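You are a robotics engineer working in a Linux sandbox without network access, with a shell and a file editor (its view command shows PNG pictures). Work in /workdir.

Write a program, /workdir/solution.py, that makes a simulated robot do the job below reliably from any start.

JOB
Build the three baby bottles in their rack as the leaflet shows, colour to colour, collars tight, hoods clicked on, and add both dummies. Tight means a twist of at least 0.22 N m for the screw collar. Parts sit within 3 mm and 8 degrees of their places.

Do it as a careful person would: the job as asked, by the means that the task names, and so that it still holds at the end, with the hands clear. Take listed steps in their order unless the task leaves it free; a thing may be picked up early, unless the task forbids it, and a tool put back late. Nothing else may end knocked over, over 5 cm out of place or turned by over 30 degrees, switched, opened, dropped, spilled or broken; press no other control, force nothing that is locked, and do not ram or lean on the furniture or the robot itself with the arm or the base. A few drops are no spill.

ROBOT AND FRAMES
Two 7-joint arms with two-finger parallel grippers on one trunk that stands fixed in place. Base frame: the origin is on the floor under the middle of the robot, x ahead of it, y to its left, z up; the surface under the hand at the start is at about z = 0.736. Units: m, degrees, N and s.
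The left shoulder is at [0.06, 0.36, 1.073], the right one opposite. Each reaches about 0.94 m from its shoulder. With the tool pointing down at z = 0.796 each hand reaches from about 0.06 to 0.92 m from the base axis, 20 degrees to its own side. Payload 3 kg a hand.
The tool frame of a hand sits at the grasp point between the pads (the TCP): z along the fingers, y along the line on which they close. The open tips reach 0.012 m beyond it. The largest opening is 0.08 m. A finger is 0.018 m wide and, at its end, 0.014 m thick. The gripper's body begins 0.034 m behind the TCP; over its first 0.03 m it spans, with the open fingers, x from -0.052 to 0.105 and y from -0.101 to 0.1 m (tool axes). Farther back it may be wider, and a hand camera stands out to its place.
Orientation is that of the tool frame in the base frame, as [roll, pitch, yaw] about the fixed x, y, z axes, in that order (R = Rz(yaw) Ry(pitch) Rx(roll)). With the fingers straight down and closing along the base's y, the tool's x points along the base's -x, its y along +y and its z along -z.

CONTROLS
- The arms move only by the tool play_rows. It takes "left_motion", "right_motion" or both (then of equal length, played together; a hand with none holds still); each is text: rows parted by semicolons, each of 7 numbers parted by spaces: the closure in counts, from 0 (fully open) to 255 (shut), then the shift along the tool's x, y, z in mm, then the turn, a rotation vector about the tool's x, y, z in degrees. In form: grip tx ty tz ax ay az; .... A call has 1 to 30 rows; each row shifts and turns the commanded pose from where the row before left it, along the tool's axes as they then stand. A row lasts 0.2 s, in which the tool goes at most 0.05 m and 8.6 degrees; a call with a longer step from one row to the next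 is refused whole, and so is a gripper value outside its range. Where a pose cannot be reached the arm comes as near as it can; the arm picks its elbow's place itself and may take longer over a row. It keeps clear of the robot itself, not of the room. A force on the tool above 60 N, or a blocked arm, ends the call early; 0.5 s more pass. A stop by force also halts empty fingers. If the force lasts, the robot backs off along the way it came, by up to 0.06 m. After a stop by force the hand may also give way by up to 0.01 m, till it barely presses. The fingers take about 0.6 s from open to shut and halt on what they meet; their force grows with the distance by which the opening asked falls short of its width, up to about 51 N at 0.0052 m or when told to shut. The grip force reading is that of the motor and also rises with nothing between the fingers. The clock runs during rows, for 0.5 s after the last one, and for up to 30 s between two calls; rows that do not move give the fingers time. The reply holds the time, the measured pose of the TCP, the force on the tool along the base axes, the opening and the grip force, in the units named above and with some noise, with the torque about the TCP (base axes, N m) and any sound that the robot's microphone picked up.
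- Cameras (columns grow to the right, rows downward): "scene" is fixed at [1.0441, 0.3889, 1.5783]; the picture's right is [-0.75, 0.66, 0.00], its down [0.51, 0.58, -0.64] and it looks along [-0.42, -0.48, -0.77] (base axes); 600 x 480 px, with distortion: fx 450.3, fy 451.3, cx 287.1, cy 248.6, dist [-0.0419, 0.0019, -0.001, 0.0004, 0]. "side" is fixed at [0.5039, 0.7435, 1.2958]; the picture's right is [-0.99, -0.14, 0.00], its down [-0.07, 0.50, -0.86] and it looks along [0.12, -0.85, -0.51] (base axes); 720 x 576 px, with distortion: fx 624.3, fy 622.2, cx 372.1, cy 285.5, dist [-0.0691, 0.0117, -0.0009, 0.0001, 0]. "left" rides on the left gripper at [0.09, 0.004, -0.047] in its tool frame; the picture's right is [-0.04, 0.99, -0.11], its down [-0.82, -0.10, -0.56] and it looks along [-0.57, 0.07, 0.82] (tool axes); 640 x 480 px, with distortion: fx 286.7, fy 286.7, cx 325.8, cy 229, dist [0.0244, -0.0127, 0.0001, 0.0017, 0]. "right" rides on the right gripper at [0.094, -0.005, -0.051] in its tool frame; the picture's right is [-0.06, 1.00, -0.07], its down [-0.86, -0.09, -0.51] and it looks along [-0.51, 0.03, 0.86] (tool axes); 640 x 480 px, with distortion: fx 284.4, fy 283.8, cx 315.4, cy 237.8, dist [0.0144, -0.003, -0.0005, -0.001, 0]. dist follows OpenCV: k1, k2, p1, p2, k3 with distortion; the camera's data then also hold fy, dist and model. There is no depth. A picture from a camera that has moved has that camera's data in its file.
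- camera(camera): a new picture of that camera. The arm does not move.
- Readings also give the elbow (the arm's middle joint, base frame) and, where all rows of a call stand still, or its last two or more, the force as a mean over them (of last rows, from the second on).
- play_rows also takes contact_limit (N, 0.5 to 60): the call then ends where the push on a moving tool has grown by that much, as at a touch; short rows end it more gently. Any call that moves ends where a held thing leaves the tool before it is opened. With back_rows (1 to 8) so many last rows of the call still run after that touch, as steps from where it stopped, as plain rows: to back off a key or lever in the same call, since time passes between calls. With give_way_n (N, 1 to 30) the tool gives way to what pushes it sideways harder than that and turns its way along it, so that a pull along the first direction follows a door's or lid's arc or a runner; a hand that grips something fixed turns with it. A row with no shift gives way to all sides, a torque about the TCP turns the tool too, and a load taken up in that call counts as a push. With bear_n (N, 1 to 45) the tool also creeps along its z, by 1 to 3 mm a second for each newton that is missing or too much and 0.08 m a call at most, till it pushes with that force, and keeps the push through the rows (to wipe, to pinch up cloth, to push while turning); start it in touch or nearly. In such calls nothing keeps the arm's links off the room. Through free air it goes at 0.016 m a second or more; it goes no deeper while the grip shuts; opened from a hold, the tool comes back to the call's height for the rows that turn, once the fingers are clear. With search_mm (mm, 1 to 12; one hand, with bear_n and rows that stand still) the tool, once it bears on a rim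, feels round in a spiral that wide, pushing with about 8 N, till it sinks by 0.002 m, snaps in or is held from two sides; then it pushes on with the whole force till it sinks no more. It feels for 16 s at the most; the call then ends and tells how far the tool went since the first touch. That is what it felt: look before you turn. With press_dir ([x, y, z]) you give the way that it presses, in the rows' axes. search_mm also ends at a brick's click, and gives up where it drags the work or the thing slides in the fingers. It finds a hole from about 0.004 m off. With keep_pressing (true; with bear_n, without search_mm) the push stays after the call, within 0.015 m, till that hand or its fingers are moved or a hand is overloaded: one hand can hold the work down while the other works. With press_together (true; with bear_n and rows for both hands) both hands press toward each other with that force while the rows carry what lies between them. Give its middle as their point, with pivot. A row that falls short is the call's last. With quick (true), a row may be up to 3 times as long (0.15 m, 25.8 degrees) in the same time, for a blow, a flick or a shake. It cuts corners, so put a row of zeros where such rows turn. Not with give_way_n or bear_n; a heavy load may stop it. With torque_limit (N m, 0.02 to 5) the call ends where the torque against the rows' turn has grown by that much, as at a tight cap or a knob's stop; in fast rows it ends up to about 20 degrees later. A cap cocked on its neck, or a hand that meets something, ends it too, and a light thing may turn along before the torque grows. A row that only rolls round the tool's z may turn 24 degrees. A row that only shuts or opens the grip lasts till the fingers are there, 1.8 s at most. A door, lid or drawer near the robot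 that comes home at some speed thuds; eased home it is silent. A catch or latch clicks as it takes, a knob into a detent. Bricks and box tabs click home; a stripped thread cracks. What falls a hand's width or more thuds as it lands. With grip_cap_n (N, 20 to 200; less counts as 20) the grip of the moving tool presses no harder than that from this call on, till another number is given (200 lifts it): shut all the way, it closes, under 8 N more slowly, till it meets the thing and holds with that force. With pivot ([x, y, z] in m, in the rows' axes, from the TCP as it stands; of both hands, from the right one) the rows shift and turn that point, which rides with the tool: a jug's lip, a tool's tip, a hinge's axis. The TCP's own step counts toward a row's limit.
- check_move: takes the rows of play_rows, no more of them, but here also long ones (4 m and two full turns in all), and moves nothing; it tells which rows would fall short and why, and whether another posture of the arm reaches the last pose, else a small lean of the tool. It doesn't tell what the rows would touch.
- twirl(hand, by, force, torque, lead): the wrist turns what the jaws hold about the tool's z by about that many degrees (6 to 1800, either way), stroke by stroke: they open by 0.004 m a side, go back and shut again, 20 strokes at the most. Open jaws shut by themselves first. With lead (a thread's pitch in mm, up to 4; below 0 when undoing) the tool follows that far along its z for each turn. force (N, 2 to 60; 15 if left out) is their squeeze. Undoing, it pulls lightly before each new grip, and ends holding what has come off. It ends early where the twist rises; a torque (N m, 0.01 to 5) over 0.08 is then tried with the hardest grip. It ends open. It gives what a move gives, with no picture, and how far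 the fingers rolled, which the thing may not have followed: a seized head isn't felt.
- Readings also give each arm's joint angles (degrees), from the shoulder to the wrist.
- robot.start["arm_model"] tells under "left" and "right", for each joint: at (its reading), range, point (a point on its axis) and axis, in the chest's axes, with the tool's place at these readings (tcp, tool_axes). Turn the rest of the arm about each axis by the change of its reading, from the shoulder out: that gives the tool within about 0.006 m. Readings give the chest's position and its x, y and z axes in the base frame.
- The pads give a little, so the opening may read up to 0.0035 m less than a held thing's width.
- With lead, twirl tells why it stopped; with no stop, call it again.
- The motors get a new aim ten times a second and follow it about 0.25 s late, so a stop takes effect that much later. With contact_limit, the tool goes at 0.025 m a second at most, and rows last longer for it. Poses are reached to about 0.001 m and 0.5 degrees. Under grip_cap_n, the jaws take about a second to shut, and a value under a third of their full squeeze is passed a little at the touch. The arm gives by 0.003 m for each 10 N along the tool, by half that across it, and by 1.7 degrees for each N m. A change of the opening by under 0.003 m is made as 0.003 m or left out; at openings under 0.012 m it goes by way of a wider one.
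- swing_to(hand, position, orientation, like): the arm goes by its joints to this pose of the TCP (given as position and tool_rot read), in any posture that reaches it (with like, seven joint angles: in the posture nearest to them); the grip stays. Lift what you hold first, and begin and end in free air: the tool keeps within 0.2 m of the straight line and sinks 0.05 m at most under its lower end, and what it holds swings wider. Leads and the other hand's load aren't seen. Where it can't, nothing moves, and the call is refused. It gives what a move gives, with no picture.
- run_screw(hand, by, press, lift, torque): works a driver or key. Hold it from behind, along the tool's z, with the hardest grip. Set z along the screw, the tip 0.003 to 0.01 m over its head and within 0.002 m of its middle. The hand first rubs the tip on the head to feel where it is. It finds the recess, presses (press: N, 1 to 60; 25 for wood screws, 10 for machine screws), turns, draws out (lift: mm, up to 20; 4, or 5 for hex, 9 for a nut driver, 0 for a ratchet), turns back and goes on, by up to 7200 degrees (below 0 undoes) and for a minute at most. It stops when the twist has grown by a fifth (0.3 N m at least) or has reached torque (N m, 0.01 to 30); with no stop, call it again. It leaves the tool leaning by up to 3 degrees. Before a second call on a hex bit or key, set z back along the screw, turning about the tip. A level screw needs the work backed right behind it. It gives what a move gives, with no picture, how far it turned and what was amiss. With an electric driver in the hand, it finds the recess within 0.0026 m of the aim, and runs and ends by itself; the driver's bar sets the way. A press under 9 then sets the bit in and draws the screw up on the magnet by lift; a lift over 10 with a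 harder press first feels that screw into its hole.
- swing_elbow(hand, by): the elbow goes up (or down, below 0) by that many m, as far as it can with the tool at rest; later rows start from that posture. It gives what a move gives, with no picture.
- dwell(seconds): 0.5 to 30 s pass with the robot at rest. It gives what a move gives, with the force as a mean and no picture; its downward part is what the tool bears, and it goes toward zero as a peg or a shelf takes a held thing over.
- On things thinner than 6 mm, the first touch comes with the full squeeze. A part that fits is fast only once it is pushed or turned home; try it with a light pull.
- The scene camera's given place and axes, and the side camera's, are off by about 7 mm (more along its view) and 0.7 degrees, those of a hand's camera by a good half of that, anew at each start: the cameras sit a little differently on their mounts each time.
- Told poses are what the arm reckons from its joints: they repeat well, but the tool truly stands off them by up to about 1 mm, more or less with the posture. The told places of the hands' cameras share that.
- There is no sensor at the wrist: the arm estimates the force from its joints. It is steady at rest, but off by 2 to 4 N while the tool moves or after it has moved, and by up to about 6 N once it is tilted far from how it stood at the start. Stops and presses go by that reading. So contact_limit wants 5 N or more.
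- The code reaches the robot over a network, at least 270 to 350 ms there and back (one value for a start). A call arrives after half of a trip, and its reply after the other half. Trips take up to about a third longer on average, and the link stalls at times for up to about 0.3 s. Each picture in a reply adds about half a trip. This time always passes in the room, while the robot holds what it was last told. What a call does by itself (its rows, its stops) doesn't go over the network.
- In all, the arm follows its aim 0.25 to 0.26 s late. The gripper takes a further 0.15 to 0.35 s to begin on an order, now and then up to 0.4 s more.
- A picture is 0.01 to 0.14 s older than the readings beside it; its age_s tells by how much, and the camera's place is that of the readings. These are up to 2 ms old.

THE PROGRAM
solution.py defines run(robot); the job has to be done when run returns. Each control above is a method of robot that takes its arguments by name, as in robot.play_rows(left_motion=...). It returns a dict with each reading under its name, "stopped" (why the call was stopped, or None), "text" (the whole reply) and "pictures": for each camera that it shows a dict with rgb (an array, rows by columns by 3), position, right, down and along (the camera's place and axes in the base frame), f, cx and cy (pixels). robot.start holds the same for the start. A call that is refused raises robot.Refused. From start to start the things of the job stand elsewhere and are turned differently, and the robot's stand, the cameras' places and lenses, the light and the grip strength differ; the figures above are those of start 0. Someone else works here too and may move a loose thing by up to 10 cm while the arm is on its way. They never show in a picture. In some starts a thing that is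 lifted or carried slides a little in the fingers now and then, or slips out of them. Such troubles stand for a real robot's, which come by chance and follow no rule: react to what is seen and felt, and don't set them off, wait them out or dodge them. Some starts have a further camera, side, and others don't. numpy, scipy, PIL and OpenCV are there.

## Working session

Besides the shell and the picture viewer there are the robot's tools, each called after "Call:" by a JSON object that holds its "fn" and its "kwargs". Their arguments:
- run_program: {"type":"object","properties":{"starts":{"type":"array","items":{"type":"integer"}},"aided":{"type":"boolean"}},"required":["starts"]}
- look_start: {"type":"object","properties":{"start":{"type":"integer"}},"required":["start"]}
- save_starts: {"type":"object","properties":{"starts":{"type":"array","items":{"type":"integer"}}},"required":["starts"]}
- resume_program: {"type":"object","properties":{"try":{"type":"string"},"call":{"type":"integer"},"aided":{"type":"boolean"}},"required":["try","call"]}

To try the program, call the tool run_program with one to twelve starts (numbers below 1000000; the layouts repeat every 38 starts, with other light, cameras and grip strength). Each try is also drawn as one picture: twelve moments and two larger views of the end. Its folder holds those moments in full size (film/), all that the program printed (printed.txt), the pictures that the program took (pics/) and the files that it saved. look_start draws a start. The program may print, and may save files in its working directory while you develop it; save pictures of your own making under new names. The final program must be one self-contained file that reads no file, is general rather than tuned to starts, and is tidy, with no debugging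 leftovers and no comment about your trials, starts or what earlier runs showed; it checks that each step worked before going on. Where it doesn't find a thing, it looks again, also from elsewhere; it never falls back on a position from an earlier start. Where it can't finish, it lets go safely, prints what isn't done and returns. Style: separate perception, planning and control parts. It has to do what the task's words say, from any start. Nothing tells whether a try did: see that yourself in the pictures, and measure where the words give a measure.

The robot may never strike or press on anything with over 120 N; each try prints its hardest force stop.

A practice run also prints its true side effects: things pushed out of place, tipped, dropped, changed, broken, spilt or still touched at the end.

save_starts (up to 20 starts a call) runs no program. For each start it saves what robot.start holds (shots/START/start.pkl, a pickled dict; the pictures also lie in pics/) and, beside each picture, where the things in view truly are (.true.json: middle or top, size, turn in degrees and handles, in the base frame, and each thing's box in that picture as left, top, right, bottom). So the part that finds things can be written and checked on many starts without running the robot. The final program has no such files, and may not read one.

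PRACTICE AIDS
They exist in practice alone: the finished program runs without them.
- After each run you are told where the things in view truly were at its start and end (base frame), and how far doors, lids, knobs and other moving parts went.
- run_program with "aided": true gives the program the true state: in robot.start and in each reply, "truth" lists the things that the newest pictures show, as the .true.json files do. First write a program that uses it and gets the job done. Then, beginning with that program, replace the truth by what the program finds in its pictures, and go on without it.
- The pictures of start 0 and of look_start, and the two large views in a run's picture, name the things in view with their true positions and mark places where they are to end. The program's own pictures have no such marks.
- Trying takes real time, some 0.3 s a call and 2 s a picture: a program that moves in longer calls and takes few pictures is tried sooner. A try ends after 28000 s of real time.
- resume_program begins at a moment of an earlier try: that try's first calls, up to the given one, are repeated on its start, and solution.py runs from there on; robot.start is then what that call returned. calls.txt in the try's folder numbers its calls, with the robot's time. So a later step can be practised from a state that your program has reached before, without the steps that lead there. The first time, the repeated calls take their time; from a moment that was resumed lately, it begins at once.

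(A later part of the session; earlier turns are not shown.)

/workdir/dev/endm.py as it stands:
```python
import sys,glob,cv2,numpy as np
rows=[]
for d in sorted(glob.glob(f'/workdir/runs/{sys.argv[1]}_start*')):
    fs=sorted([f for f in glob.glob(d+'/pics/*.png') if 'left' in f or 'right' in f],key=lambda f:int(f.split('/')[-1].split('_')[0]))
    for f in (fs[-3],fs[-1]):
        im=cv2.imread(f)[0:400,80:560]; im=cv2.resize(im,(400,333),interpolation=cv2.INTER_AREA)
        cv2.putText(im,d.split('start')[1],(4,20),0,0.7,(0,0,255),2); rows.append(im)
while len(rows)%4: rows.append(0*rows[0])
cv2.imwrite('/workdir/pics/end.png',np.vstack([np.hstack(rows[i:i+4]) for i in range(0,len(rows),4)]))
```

Call:
{"fn": "run_program", "kwargs": {"starts": [209,214,215,216,217,218,219,220,221,222]}}

```text
start 209: the program ran to its end; ended at 1097 s after 550 calls; force stops 0; side effects: none; picture: runs/051_start209/film.png
truly, at the start (base frame, m): bottle rack middle [0.642, -0.108, 0.756], turned -98.0 degrees; baby bottle middle [0.509, 0.085, 0.793], turned -171.0 degrees; air vent middle [0.71, -0.55, 0.769], turned 34.0 degrees; bottle teat middle [0.446, -0.007, 0.757], turned 66.0 degrees; baby bottle middle [0.763, 0.139, 0.793], turned 142.0 degrees; air vent middle [0.768, -0.398, 0.769], turned 33.0 degrees; bottle teat middle [0.64, 0.288, 0.757], turned 51.0 degrees; baby bottle middle [0.777, 0.257, 0.793], turned 93.0 degrees; air vent middle [0.755, -0.201, 0.769], turned -61.0 degrees; bottle teat middle [0.622, 0.139, 0.757], turned 37.0 degrees; baby dummy middle [0.802, -0.485, 0.76], turned -134.0 degrees; baby dummy middle [0.506, -0.628, 0.76], turned 76.0 degrees; screw collar middle [0.766, -0.272, 0.75], turned -89.0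 degrees; bottle hood middle [0.436, -0.491, 0.758], turned -54.0 degrees; screw collar middle [0.518, -0.471, 0.75], turned 86.0 degrees; bottle hood middle [0.483, -0.266, 0.758], turned -172.0 degrees
truly, at the end (base frame, m): bottle rack middle [0.644, -0.108, 0.756], turned -98.0 degrees; baby bottle middle [0.681, -0.016, 0.801], turned 62.0 degrees; air vent middle [0.654, -0.206, 0.841], turned -63.0 degrees; bottle teat middle [0.668, -0.111, 0.881], turned -68.0 degrees; baby bottle middle [0.667, -0.111, 0.801], turned -10.0 degrees; air vent middle [0.668, -0.111, 0.841], turned -80.0 degrees; bottle teat middle [0.654, -0.206, 0.881], turned 105.0 degrees; baby bottle middle [0.653, -0.206, 0.801], turned 144.0 degrees; air vent middle [0.681, -0.015, 0.841], turned 91.0 degrees; bottle teat middle [0.681, -0.015, 0.881], turned -101.0 degrees; baby dummy middle [0.617, -0.055, 0.77], turned -154.0 degrees; baby dummy middle [0.602, -0.15, 0.77], turned -74.0 degrees; screw collar middle [0.681, -0.016, 0.858], turned -94.0 degrees; bottle hood middle [0.681, -0.016, 0.885], turned 25.0 degrees; screw collar middle [0.667, -0.111, 0.858], turned 109.0 degrees; bottle hood middle [0.667, -0.111, 0.885], turned -131.0 degrees
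All three bottles are built and both dummies are in.

start 214: the program ran to its end; ended at 1152 s after 587 calls; force stops 0; side effects: none; picture: runs/051_start214/film.png
truly, at the start (base frame, m): bottle rack middle [0.583, 0.262, 0.767], turned 21.0 degrees; baby bottle middle [0.779, 0.554, 0.803], turned 57.0 degrees; air vent middle [0.82, 0.2, 0.78], turned 95.0 degrees; bottle teat middle [0.681, 0.435, 0.768], turned -7.0 degrees; baby bottle middle [0.658, 0.62, 0.803], turned 153.0 degrees; air vent middle [0.503, -0.019, 0.78], turned 124.0 degrees; bottle teat middle [0.777, 0.296, 0.768], turned 158.0 degrees; baby bottle middle [0.446, 0.48, 0.803], turned -152.0 degrees; air vent middle [0.697, -0.234, 0.78], turned 29.0 degrees; bottle teat middle [0.539, -0.138, 0.768], turned 162.0 degrees; baby dummy middle [0.711, -0.073, 0.771], turned 49.0 degrees; baby dummy middle [0.864, -0.276, 0.771], turned -118.0 degrees; screw collar middle [0.79, 0.467, 0.762], turned -46.0 degrees; bottle hood middle [0.872, -0.092, 0.769], turned -26.0 degrees; screw collar middle [0.639, 0.107, 0.762], turned -70.0 degrees; bottle hood middle [0.601, -0.221, 0.769], turned -105.0 degrees
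truly, at the end (base frame, m): bottle rack middle [0.585, 0.262, 0.767], turned 21.0 degrees; baby bottle middle [0.492, 0.25, 0.81], turned 141.0 degrees; air vent middle [0.579, 0.282, 0.848], turned -102.0 degrees; bottle teat middle [0.578, 0.282, 0.886], turned 166.0 degrees; baby bottle middle [0.578, 0.282, 0.81], turned -74.0 degrees; air vent middle [0.492, 0.25, 0.848], turned -107.0 degrees; bottle teat middle [0.492, 0.25, 0.886], turned -111.0 degrees; baby bottle middle [0.663, 0.314, 0.81], turned -70.0 degrees; air vent middle [0.664, 0.314, 0.848], turned -15.0 degrees; bottle teat middle [0.664, 0.315, 0.886], turned -118.0 degrees; baby dummy middle [0.64, 0.247, 0.781], turned 49.0 degrees; baby dummy middle [0.555, 0.214, 0.781], turned -29.0 degrees; screw collar middle [0.492, 0.25, 0.864], turned -161.0 degrees; bottle hood middle [0.492, 0.25, 0.89], turned -46.0 degrees; screw collar middle [0.578, 0.282, 0.864], turned -76.0 degrees; bottle hood middle [0.578, 0.282, 0.89], turned 76.0 degrees
All three bottles are built and both dummies are in.

start 215: the program ran to its end; ended at 1252 s after 636 calls; force stops 0; side effects: none; picture: runs/051_start215/film.png
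truly, at the start (base frame, m): bottle rack middle [0.593, 0.279, 0.764], turned -171.0 degrees; baby bottle middle [0.454, 0.373, 0.798], turned -25.0 degrees; air vent middle [0.573, -0.028, 0.776], turned 36.0 degrees; bottle teat middle [0.52, 0.64, 0.765], turned 19.0 degrees; baby bottle middle [0.559, 0.573, 0.798], turned 110.0 degrees; air vent middle [0.81, 0.177, 0.776], turned -65.0 degrees; bottle teat middle [0.664, 0.514, 0.765], turned 174.0 degrees; baby bottle middle [0.795, 0.575, 0.798], turned -92.0 degrees; air vent middle [0.819, -0.242, 0.776], turned -54.0 degrees; bottle teat middle [0.541, 0.375, 0.765], turned 143.0 degrees; baby dummy middle [0.873, 0.095, 0.768], turned 94.0 degrees; baby dummy middle [0.757, -0.159, 0.768], turned 56.0 degrees; screw collar middle [0.589, -0.181, 0.759], turned 118.0 degrees; bottle hood middle [0.732, -0.089, 0.766], turned -37.0 degrees; screw collar middle [0.845, -0.31, 0.759], turned 172.0 degrees; bottle hood middle [0.66, -0.133, 0.766], turned 144.0 degrees
truly, at the end (base frame, m): bottle rack middle [0.594, 0.279, 0.764], turned -171.0 degrees; baby bottle middle [0.684, 0.272, 0.805], turned 145.0 degrees; air vent middle [0.685, 0.272, 0.842], turned -114.0 degrees; bottle teat middle [0.597, 0.258, 0.878], turned 163.0 degrees; baby bottle middle [0.598, 0.258, 0.805], turned -97.0 degrees; air vent middle [0.598, 0.258, 0.842], turned 119.0 degrees; bottle teat middle [0.684, 0.271, 0.878], turned -34.0 degrees; baby bottle middle [0.511, 0.246, 0.805], turned 107.0 degrees; air vent middle [0.511, 0.247, 0.842], turned -145.0 degrees; bottle teat middle [0.511, 0.247, 0.878], turned 21.0 degrees; baby dummy middle [0.633, 0.317, 0.777], turned 24.0 degrees; baby dummy middle [0.546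, 0.304, 0.777], turned -51.0 degrees; screw collar middle [0.684, 0.272, 0.857], turned 78.0 degrees; bottle hood middle [0.684, 0.272, 0.882], turned 124.0 degrees; screw collar middle [0.598, 0.258, 0.857], turned 97.0 degrees; bottle hood middle [0.598, 0.258, 0.882], turned 173.0 degrees
Setback with dummy 1: the fingers missed the part.
All three bottles are built and both dummies are in.

start 216: the program ran to its end; ended at 1037 s after 527 calls; force stops 0; side effects: none; picture: runs/051_start216/film.png
truly, at the start (base frame, m): bottle rack middle [0.643, -0.083, 0.763], turned -96.0 degrees; baby bottle middle [0.504, 0.164, 0.798], turned 40.0 degrees; air vent middle [0.649, 0.099, 0.776], turned -59.0 degrees; bottle teat middle [0.645, 0.383, 0.764], turned -25.0 degrees; baby bottle middle [0.528, -0.027, 0.798], turned 112.0 degrees; air vent middle [0.589, -0.256, 0.776], turned 28.0 degrees; bottle teat middle [0.709, 0.426, 0.764], turned -85.0 degrees; baby bottle middle [0.801, 0.174, 0.798], turned 6.0 degrees; air vent middle [0.761, -0.438, 0.776], turned 11.0 degrees; bottle teat middle [0.551, 0.276, 0.764], turned -178.0 degrees; baby dummy middle [0.495, -0.305, 0.767], turned -76.0 degrees; baby dummy middle [0.853, -0.288, 0.767], turned 129.0 degrees; screw collar middle [0.445, -0.417, 0.758], turned 104.0 degrees; bottle hood middle [0.557, -0.472, 0.765], turned -119.0 degrees; screw collar middle [0.507, -0.17, 0.758], turned -80.0 degrees; bottle hood middle [0.438, 0.082, 0.765], turned 10.0 degrees
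truly, at the end (base frame, m): bottle rack middle [0.644, -0.082, 0.763], turned -96.0 degrees; baby bottle middle [0.675, 0.004, 0.805], turned -105.0 degrees; air vent middle [0.675, 0.004, 0.842], turned 145.0 degrees; bottle teat middle [0.675, 0.005, 0.878], turned 150.0 degrees; baby bottle middle [0.665, -0.084, 0.805], turned -38.0 degrees; air vent middle [0.655, -0.172, 0.842], turned -122.0 degrees; bottle teat middle [0.665, -0.084, 0.878], turned 85.0 degrees; baby bottle middle [0.655, -0.172, 0.805], turned -163.0 degrees; air vent middle [0.665, -0.084, 0.842], turned -111.0 degrees; bottle teat middle [0.656, -0.172, 0.878], turned 171.0 degrees; baby dummy middle [0.606, -0.123, 0.777], turned -15.0 degrees; baby dummy middle [0.616, -0.034, 0.777], turned 109.0 degrees; screw collar middle [0.675, 0.004, 0.857], turned 116.0 degrees; bottle hood middle [0.675, 0.004, 0.882], turned -47.0 degrees; screw collar middle [0.665, -0.084, 0.857], turned -102.0 degrees; bottle hood middle [0.665, -0.084, 0.882], turned -21.0 degrees
All three bottles are built and both dummies are in.

start 217: the program ran to its end; ended at 1180 s after 598 calls; force stops 0; side effects: none; picture: runs/051_start217/film.png
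truly, at the start (base frame, m): bottle rack middle [0.562, -0.054, 0.748], turned 106.0 degrees; baby bottle middle [0.382, 0.026, 0.781], turned 1.0 degrees; air vent middle [0.688, -0.233, 0.76], turned 145.0 degrees; bottle teat middle [0.469, 0.319, 0.749], turned 32.0 degrees; baby bottle middle [0.828, 0.144, 0.781], turned 82.0 degrees; air vent middle [0.429, -0.186, 0.76], turned -108.0 degrees; bottle teat middle [0.409, 0.166, 0.749], turned -138.0 degrees; baby bottle middle [0.667, 0.305, 0.781], turned 118.0 degrees; air vent middle [0.516, -0.5, 0.76], turned 48.0 degrees; bottle teat middle [0.691, -0.133, 0.749], turned -87.0 degrees; baby dummy middle [0.344, -0.396, 0.752], turned 59.0 degrees; baby dummy middle [0.74, -0.577, 0.752], turned 93.0 degrees; screw collar middle [0.516, -0.362, 0.743], turned -51.0 degrees; bottle hood middle [0.685, -0.49, 0.75], turned -69.0 degrees; screw collar middle [0.379, -0.326, 0.743], turned -93.0 degrees; bottle hood middle [0.403, -0.066, 0.75], turned 160.0 degrees
truly, at the end (base frame, m): bottle rack middle [0.562, -0.052, 0.748], turned 106.0 degrees; baby bottle middle [0.567, -0.139, 0.788], turned 156.0 degrees; air vent middle [0.544, -0.057, 0.824], turned 10.0 degrees; bottle teat middle [0.544, -0.057, 0.859], turned 166.0 degrees; baby bottle middle [0.544, -0.057, 0.788], turned -101.0 degrees; air vent middle [0.568, -0.14, 0.824], turned 62.0 degrees; bottle teat middle [0.521, 0.024, 0.859], turned 17.0 degrees; baby bottle middle [0.521, 0.025, 0.788], turned -68.0 degrees; air vent middle [0.521, 0.025, 0.824], turned -18.0 degrees; bottle teat middle [0.567, -0.14, 0.859], turned 81.0 degrees; baby dummy middle [0.582, -0.003, 0.761], turned -113.0 degrees; baby dummy middle [0.604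, -0.085, 0.761], turned -97.0 degrees; screw collar middle [0.567, -0.139, 0.839], turned -100.0 degrees; bottle hood middle [0.567, -0.139, 0.863], turned -101.0 degrees; screw collar middle [0.544, -0.057, 0.839], turned -84.0 degrees; bottle hood middle [0.544, -0.057, 0.863], turned -180.0 degrees
Setback with dummy 2: the part is not where it was.
All three bottles are built and both dummies are in.

start 218: the program ran to its end; ended at 1124 s after 554 calls; force stops 0; side effects: none; picture: runs/051_start218/film.png
truly, at the start (base frame, m): bottle rack middle [0.581, 0.265, 0.754], turned -84.0 degrees; baby bottle middle [0.707, 0.376, 0.79], turned 15.0 degrees; air vent middle [0.746, 0.285, 0.767], turned -146.0 degrees; bottle teat middle [0.543, 0.518, 0.755], turned 99.0 degrees; baby bottle middle [0.429, 0.206, 0.79], turned 2.0 degrees; air vent middle [0.882, 0.074, 0.767], turned 112.0 degrees; bottle teat middle [0.704, 0.619, 0.755], turned 55.0 degrees; baby bottle middle [0.395, 0.696, 0.79], turned 152.0 degrees; air vent middle [0.695, 0.256, 0.767], turned -177.0 degrees; bottle teat middle [0.467, 0.55, 0.755], turned 124.0 degrees; baby dummy middle [0.728, 0.187, 0.758], turned 171.0 degrees; baby dummy middle [0.547, -0.182, 0.758], turned -118.0 degrees; screw collar middle [0.544, -0.091, 0.749], turned -111.0 degrees; bottle hood middle [0.864, -0.203, 0.756], turned 10.0 degrees; screw collar middle [0.854, -0.087, 0.749], turned 75.0 degrees; bottle hood middle [0.478, 0.114, 0.756], turned -124.0 degrees
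truly, at the end (base frame, m): bottle rack middle [0.582, 0.265, 0.754], turned -84.0 degrees; baby bottle middle [0.594, 0.357, 0.797], turned 86.0 degrees; air vent middle [0.594, 0.357, 0.834], turned -74.0 degrees; bottle teat middle [0.604, 0.266, 0.872], turned 124.0 degrees; baby bottle middle [0.604, 0.266, 0.797], turned 94.0 degrees; air vent middle [0.614, 0.177, 0.834], turned -11.0 degrees; bottle teat middle [0.594, 0.357, 0.872], turned 107.0 degrees; baby bottle middle [0.614, 0.176, 0.797], turned 176.0 degrees; air vent middle [0.604, 0.266, 0.834], turned 18.0 degrees; bottle teat middle [0.614, 0.177, 0.872], turned 136.0 degrees; baby dummy middle [0.555, 0.216, 0.768], turned -60.0 degrees; baby dummy middle [0.545, 0.307, 0.768], turned 53.0 degrees; screw collar middle [0.594, 0.357, 0.85], turned -109.0 degrees; bottle hood middle [0.594, 0.357, 0.876], turned 100.0 degrees; screw collar middle [0.604, 0.266, 0.85], turned 76.0 degrees; bottle hood middle [0.604, 0.266, 0.876], turned -164.0 degrees
All three bottles are built and both dummies are in.

start 219: the program ran to its end; ended at 1225 s after 606 calls; force stops 0; side effects: none; picture: runs/051_start219/film.png
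truly, at the start (base frame, m): bottle rack middle [0.604, -0.134, 0.753], turned -101.0 degrees; baby bottle middle [0.528, 0.12, 0.791], turned 147.0 degrees; air vent middle [0.802, -0.48, 0.767], turned 43.0 degrees; bottle teat middle [0.507, 0.341, 0.754], turned 81.0 degrees; baby bottle middle [0.492, 0.02, 0.791], turned -60.0 degrees; air vent middle [0.56, -0.529, 0.767], turned -5.0 degrees; bottle teat middle [0.656, 0.098, 0.754], turned 143.0 degrees; baby bottle middle [0.788, 0.201, 0.791], turned -145.0 degrees; air vent middle [0.756, -0.189, 0.767], turned -5.0 degrees; bottle teat middle [0.494, -0.087, 0.754], turned 19.0 degrees; baby dummy middle [0.396, -0.262, 0.757], turned 138.0 degrees; baby dummy middle [0.523, -0.434, 0.757], turned 46.0 degrees; screw collar middle [0.492, -0.627, 0.747], turned -37.0 degrees; bottle hood middle [0.669, -0.615, 0.755], turned 0.0 degrees; screw collar middle [0.42, -0.347, 0.747], turned 141.0 degrees; bottle hood middle [0.466, -0.166, 0.755], turned -57.0 degrees
truly, at the end (base frame, m): bottle rack middle [0.605, -0.134, 0.753], turned -101.0 degrees; baby bottle middle [0.647, -0.042, 0.798], turned 0.0 degrees; air vent middle [0.647, -0.042, 0.839], turned -53.0 degrees; bottle teat middle [0.61, -0.233, 0.879], turned 74.0 degrees; baby bottle middle [0.628, -0.138, 0.798], turned 161.0 degrees; air vent middle [0.629, -0.138, 0.839], turned -99.0 degrees; bottle teat middle [0.647, -0.042, 0.879], turned 15.0 degrees; baby bottle middle [0.61, -0.233, 0.798], turned 64.0 degrees; air vent middle [0.61, -0.233, 0.839], turned 146.0 degrees; bottle teat middle [0.629, -0.138, 0.879], turned -74.0 degrees; baby dummy middle [0.58, -0.08, 0.768], turned -152.0 degrees; baby dummy middle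 [0.562, -0.175, 0.768], turned -116.0 degrees; screw collar middle [0.647, -0.042, 0.856], turned -41.0 degrees; bottle hood middle [0.647, -0.042, 0.884], turned 49.0 degrees; screw collar middle [0.628, -0.138, 0.856], turned 176.0 degrees; bottle hood middle [0.628, -0.138, 0.884], turned -56.0 degrees
Setback with the bottle at the blue ring: the part slipped out of the fingers.
Setback with dummy 2: the part is not where it was.
All three bottles are built and both dummies are in.

start 220: the program ran to its end; ended at 1118 s after 565 calls; force stops 0; side effects: none; picture: runs/051_start220/film.png
truly, at the start (base frame, m): bottle rack middle [0.727, 0.035, 0.757], turned 42.0 degrees; baby bottle middle [0.484, 0.232, 0.792], turned 58.0 degrees; air vent middle [0.682, -0.133, 0.77], turned -155.0 degrees; bottle teat middle [0.749, 0.23, 0.758], turned -174.0 degrees; baby bottle middle [0.614, 0.294, 0.792], turned -16.0 degrees; air vent middle [0.526, -0.226, 0.77], turned -110.0 degrees; bottle teat middle [0.816, 0.263, 0.758], turned 104.0 degrees; baby bottle middle [0.716, 0.364, 0.792], turned -81.0 degrees; air vent middle [0.762, -0.245, 0.775], turned 22.0 degrees; bottle teat middle [0.678, 0.469, 0.758], turned -72.0 degrees; baby dummy middle [0.672, -0.519, 0.761], turned -119.0 degrees; baby dummy middle [0.924, -0.201, 0.761], turned 47.0 degrees; screw collar middle [0.461, -0.346, 0.752], turned -1.0 degrees; bottle hood middle [0.552, -0.297, 0.759], turned -158.0 degrees; screw collar middle [0.597, -0.429, 0.752], turned -149.0 degrees; bottle hood middle [0.646, -0.286, 0.759], turned -154.0 degrees
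truly, at the end (base frame, m): bottle rack middle [0.728, 0.035, 0.757], turned 42.0 degrees; baby bottle middle [0.649, -0.008, 0.799], turned -148.0 degrees; air vent middle [0.649, -0.007, 0.836], turned -8.0 degrees; baby bottle middle [0.714, 0.052, 0.799], turned 113.0 degrees; air vent middle [0.781, 0.11, 0.836], turned -161.0 degrees; baby bottle middle [0.781, 0.11, 0.799], turned -9.0 degrees; air vent middle [0.714, 0.052, 0.836], turned -150.0 degrees; bottle teat middle [0.781, 0.11, 0.873], turned -14.0 degrees; baby dummy middle [0.717, -0.018, 0.771], turned -149.0 degrees; baby dummy middle [0.783, 0.04, 0.771], turned 157.0 degrees; screw collar middle [0.649, -0.008, 0.851], turned 7.0 degrees; bottle hood middle [0.649, -0.008, 0.877], turned -129.0 degrees; screw collar middle [0.714, 0.052, 0.851], turned -126.0 degrees; bottle hood middle [0.714, 0.052, 0.877], turned -114.0 degrees; screw collar middle [0.781, 0.11, 0.851], turned -118.0 degrees; bottle hood middle [0.781, 0.11, 0.877], turned -14.0 degrees
All three bottles are built and both dummies are in.

start 221: the program ran to its end; ended at 1403 s after 731 calls; force stops 0; side effects: none; picture: runs/051_start221/film.png
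truly, at the start (base frame, m): bottle rack middle [0.721, 0.033, 0.761], turned 136.0 degrees; baby bottle middle [0.814, 0.343, 0.799], turned 176.0 degrees; air vent middle [0.742, -0.314, 0.775], turned 173.0 degrees; bottle teat middle [0.517, 0.134, 0.762], turned 69.0 degrees; baby bottle middle [0.589, 0.377, 0.799], turned -103.0 degrees; air vent middle [0.882, -0.271, 0.775], turned -2.0 degrees; bottle teat middle [0.853, 0.271, 0.762], turned -72.0 degrees; baby bottle middle [0.722, 0.227, 0.799], turned 12.0 degrees; air vent middle [0.727, -0.144, 0.775], turned -150.0 degrees; bottle teat middle [0.562, 0.226, 0.762], turned -97.0 degrees; baby dummy middle [0.735, -0.536, 0.765], turned 137.0 degrees; baby dummy middle [0.791, -0.387, 0.77], turned -41.0 degrees; screw collar middle [0.693, -0.263, 0.755], turned 158.0 degrees; bottle hood middle [0.669, -0.461, 0.763], turned 93.0 degrees; screw collar middle [0.534, -0.066, 0.755], turned -21.0 degrees; bottle hood middle [0.577, -0.361, 0.763], turned 113.0 degrees
truly, at the end (base frame, m): bottle rack middle [0.721, 0.034, 0.761], turned 136.0 degrees; baby bottle middle [0.775, -0.048, 0.806], turned -133.0 degrees; air vent middle [0.775, -0.048, 0.846], turned -107.0 degrees; bottle teat middle [0.776, -0.049, 0.886], turned 83.0 degrees; baby bottle middle [0.705, 0.018, 0.806], turned -70.0 degrees; air vent middle [0.637, 0.086, 0.846], turned 175.0 degrees; bottle teat middle [0.637, 0.086, 0.886], turned 21.0 degrees; baby bottle middle [0.637, 0.085, 0.806], turned 137.0 degrees; air vent middle [0.704, 0.018, 0.846], turned -88.0 degrees; baby dummy middle [0.711, 0.092, 0.776], turned 106.0 degrees; baby dummy middle [0.781, 0.026, 0.776], turned -121.0 degrees; screw collar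 middle [0.775, -0.048, 0.863], turned 115.0 degrees; bottle hood middle [0.775, -0.048, 0.89], turned -136.0 degrees; screw collar middle [0.705, 0.018, 0.863], turned -108.0 degrees; bottle hood middle [0.705, 0.018, 0.89], turned 163.0 degrees; screw collar middle [0.637, 0.085, 0.863], turned 126.0 degrees
Setback with the bottle at the yellow ring: the part slipped out of the fingers.
Setback with the bottle at the yellow ring: the part slipped out of the fingers.
All three bottles are built and both dummies are in.

start 222: the program ran to its end; ended at 1091 s after 553 calls; force stops 0; side effects: none; picture: runs/051_start222/film.png
truly, at the start (base frame, m): bottle rack middle [0.479, 0.283, 0.757], turned -77.0 degrees; baby bottle middle [0.326, 0.526, 0.794], turned -36.0 degrees; air vent middle [0.49, 0.031, 0.77], turned -134.0 degrees; bottle teat middle [0.632, 0.297, 0.758], turned 100.0 degrees; baby bottle middle [0.584, 0.776, 0.794], turned 34.0 degrees; air vent middle [0.767, -0.031, 0.77], turned 176.0 degrees; bottle teat middle [0.594, 0.019, 0.758], turned -53.0 degrees; baby bottle middle [0.603, 0.405, 0.794], turned 44.0 degrees; air vent middle [0.83, 0.005, 0.776], turned -147.0 degrees; bottle teat middle [0.728, 0.312, 0.758], turned 134.0 degrees; baby dummy middle [0.603, 0.118, 0.761], turned -162.0 degrees; baby dummy middle [0.678, -0.025, 0.761], turned 172.0 degrees; screw collar middle [0.564, 0.471, 0.751], turned -15.0 degrees; bottle hood middle [0.89, 0.177, 0.759], turned 92.0 degrees; screw collar middle [0.381, 0.747, 0.751], turned -107.0 degrees; bottle hood middle [0.631, -0.099, 0.759], turned -142.0 degrees
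truly, at the end (base frame, m): bottle rack middle [0.479, 0.283, 0.757], turned -77.0 degrees; baby bottle middle [0.48, 0.382, 0.802], turned 45.0 degrees; air vent middle [0.479, 0.382, 0.842], turned 8.0 degrees; bottle teat middle [0.524, 0.195, 0.882], turned -140.0 degrees; baby bottle middle [0.501, 0.288, 0.802], turned 62.0 degrees; air vent middle [0.501, 0.288, 0.842], turned -87.0 degrees; bottle teat middle [0.479, 0.382, 0.882], turned 79.0 degrees; baby bottle middle [0.524, 0.195, 0.802], turned 136.0 degrees; air vent middle [0.524, 0.195, 0.842], turned -134.0 degrees; bottle teat middle [0.501, 0.288, 0.882], turned -161.0 degrees; baby dummy middle [0.456, 0.229, 0.771], turned 128.0 degrees; baby dummy middle [0.434, 0.322, 0.771], turned 132.0 degrees; screw collar middle [0.48, 0.382, 0.859], turned -102.0 degrees; bottle hood middle [0.48, 0.382, 0.886], turned -105.0 degrees; screw collar middle [0.501, 0.288, 0.859], turned 76.0 degrees; bottle hood middle [0.501, 0.288, 0.886], turned -101.0 degrees
All three bottles are built and both dummies are in.
```

```bash
cd /workdir; python3 dev/endm.py 051; cmp solution.py dev/final_051.py && cmp solution.py runs/051_start222/solution.py && echo same; head -30 solution.py; grep -nE "#" solution.py | grep -v -- "-----" | head -40
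```

```text
same
"""Builds three baby bottles in their rack and adds both dummies.

Lengths are in mm, angles in degrees and poses are 4 x 4 matrices in the base frame.
The file runs from shapes over perception, planning and control to the job itself.
"""
import copy
import itertools
from dataclasses import dataclass, replace
from functools import cache, cached_property, partial

import cv2
import numpy as np
from scipy import ndimage
from scipy.spatial.transform import Rotation


class Setback(Exception):
    """A step did not work out; the job looks again and tries anew."""


# ----------------------------------------------------------------------------------------------
# Geometry (all of it also takes stacks of poses)
# ----------------------------------------------------------------------------------------------

def norm(vectors):
    return np.linalg.norm(vectors, axis=-1)


def unit(vectors):
    return vectors / (norm(vectors)[..., None] + 1e-12)
22:# Geometry (all of it also takes stacks of poses)
84:# Shapes
241:SOFT = {"teat": 0.717, "hood": 0.94}  # what a grip leaves of their width, at least
242:BULGE = np.array([-0.27, 1, 0.1])  # how a squashed part's three sizes go with its width
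243:GUIDES = {"vent": "bottle", "teat": "vent", "collar": "bottle", "hood": "collar"}  # what each part centres on
264:    squash: float = 1.0  # what a grip leaves of its width along y
311:# Perception
315:                      (0, 0), (-0.32, -0.03)])  # from BLUE to TABLE, under white light
316:CONVINCING = 0.28  # the likeness from which a thing counts as seen
317:FINGER, OUTSIDE = 1, 2  # what may cover a pixel
318:TABLE_LEVEL = 738  # only a first guess; the rack tells the true height
543:    if body.kind == "bottle":  # its see-through band pales when seen aslant, and doesn't show at all from above
850:        self.refuted = []  # sightings that a close look did not bear out
1031:# Planning
1036:             "hood": (7, 44.8), "dummy": (31, 16.6)}  # how far down the finger tips go, and the width there
1037:CROWN_GRIPS = {**TOP_GRIPS, "teat": (26, 11.8), "collar": (19.5, 38.8), "hood": (23, 43)}  # leave the lower half free
1038:RING = (6, 59.6)  # the same for sliding the rack
1041:              "dummy": [(27, 41), (7, 13.2)]}  # heights and widths for taking a fallen part
1042:ENTRIES = {"bottle": 21, "vent": 45, "teat": 13, "collar": 46, "hood": 35, "dummy": 25}  # how deep each goes in
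1058:        self.low[3], self.low[5] = 42, 14  # a straight elbow or wrist makes the arm swing about
1060:        self.missed = []  # poses that the arm has turned out not to reach
1261:        rooms[:2] *= [[3], [12]]  # the finger tips may come that many times closer
1409:        gap = 0 if is_fallen(part) else max(0, 2 * norm(crest - top).max() - 22)  # so that the tips straddle a hole
1543:# Control
1551:        self.load, self.width = None, 0  # the held part in the tool frame, and its width between the fingers
1553:        self.tried = []  # the poses at which it has gone for a part without getting it
1662:    RELAXED = 0.75  # what is left of the twist once the hand stands still to read it
1668:        self.idle = []  # what the twist reads with open fingers
1724:# The job
1732:        self.origin = None  # where the part in the hand came from
```

View /workdir/pics/end.png

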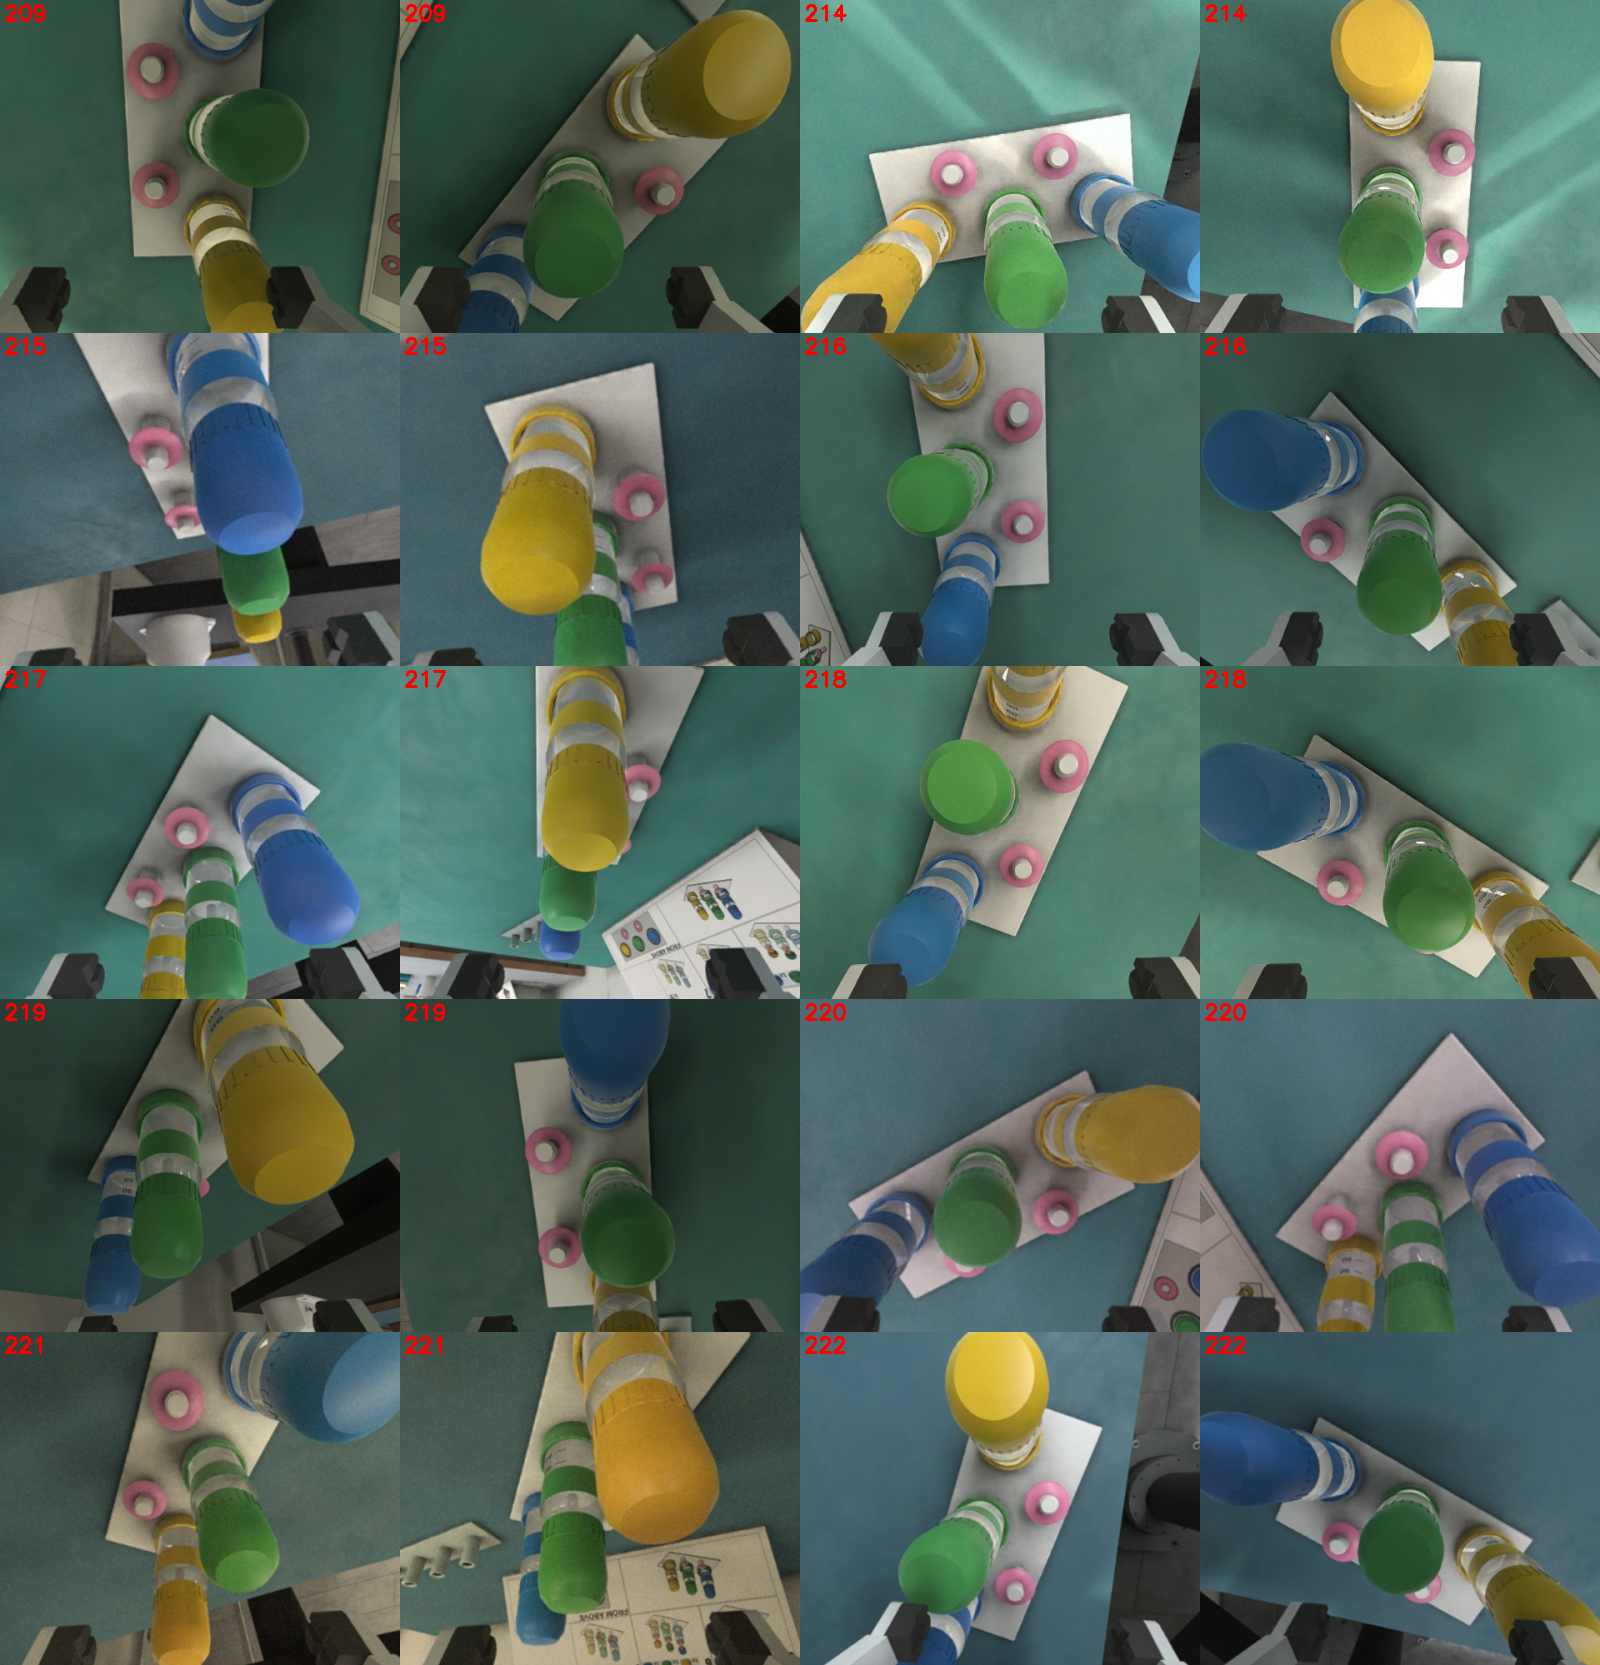

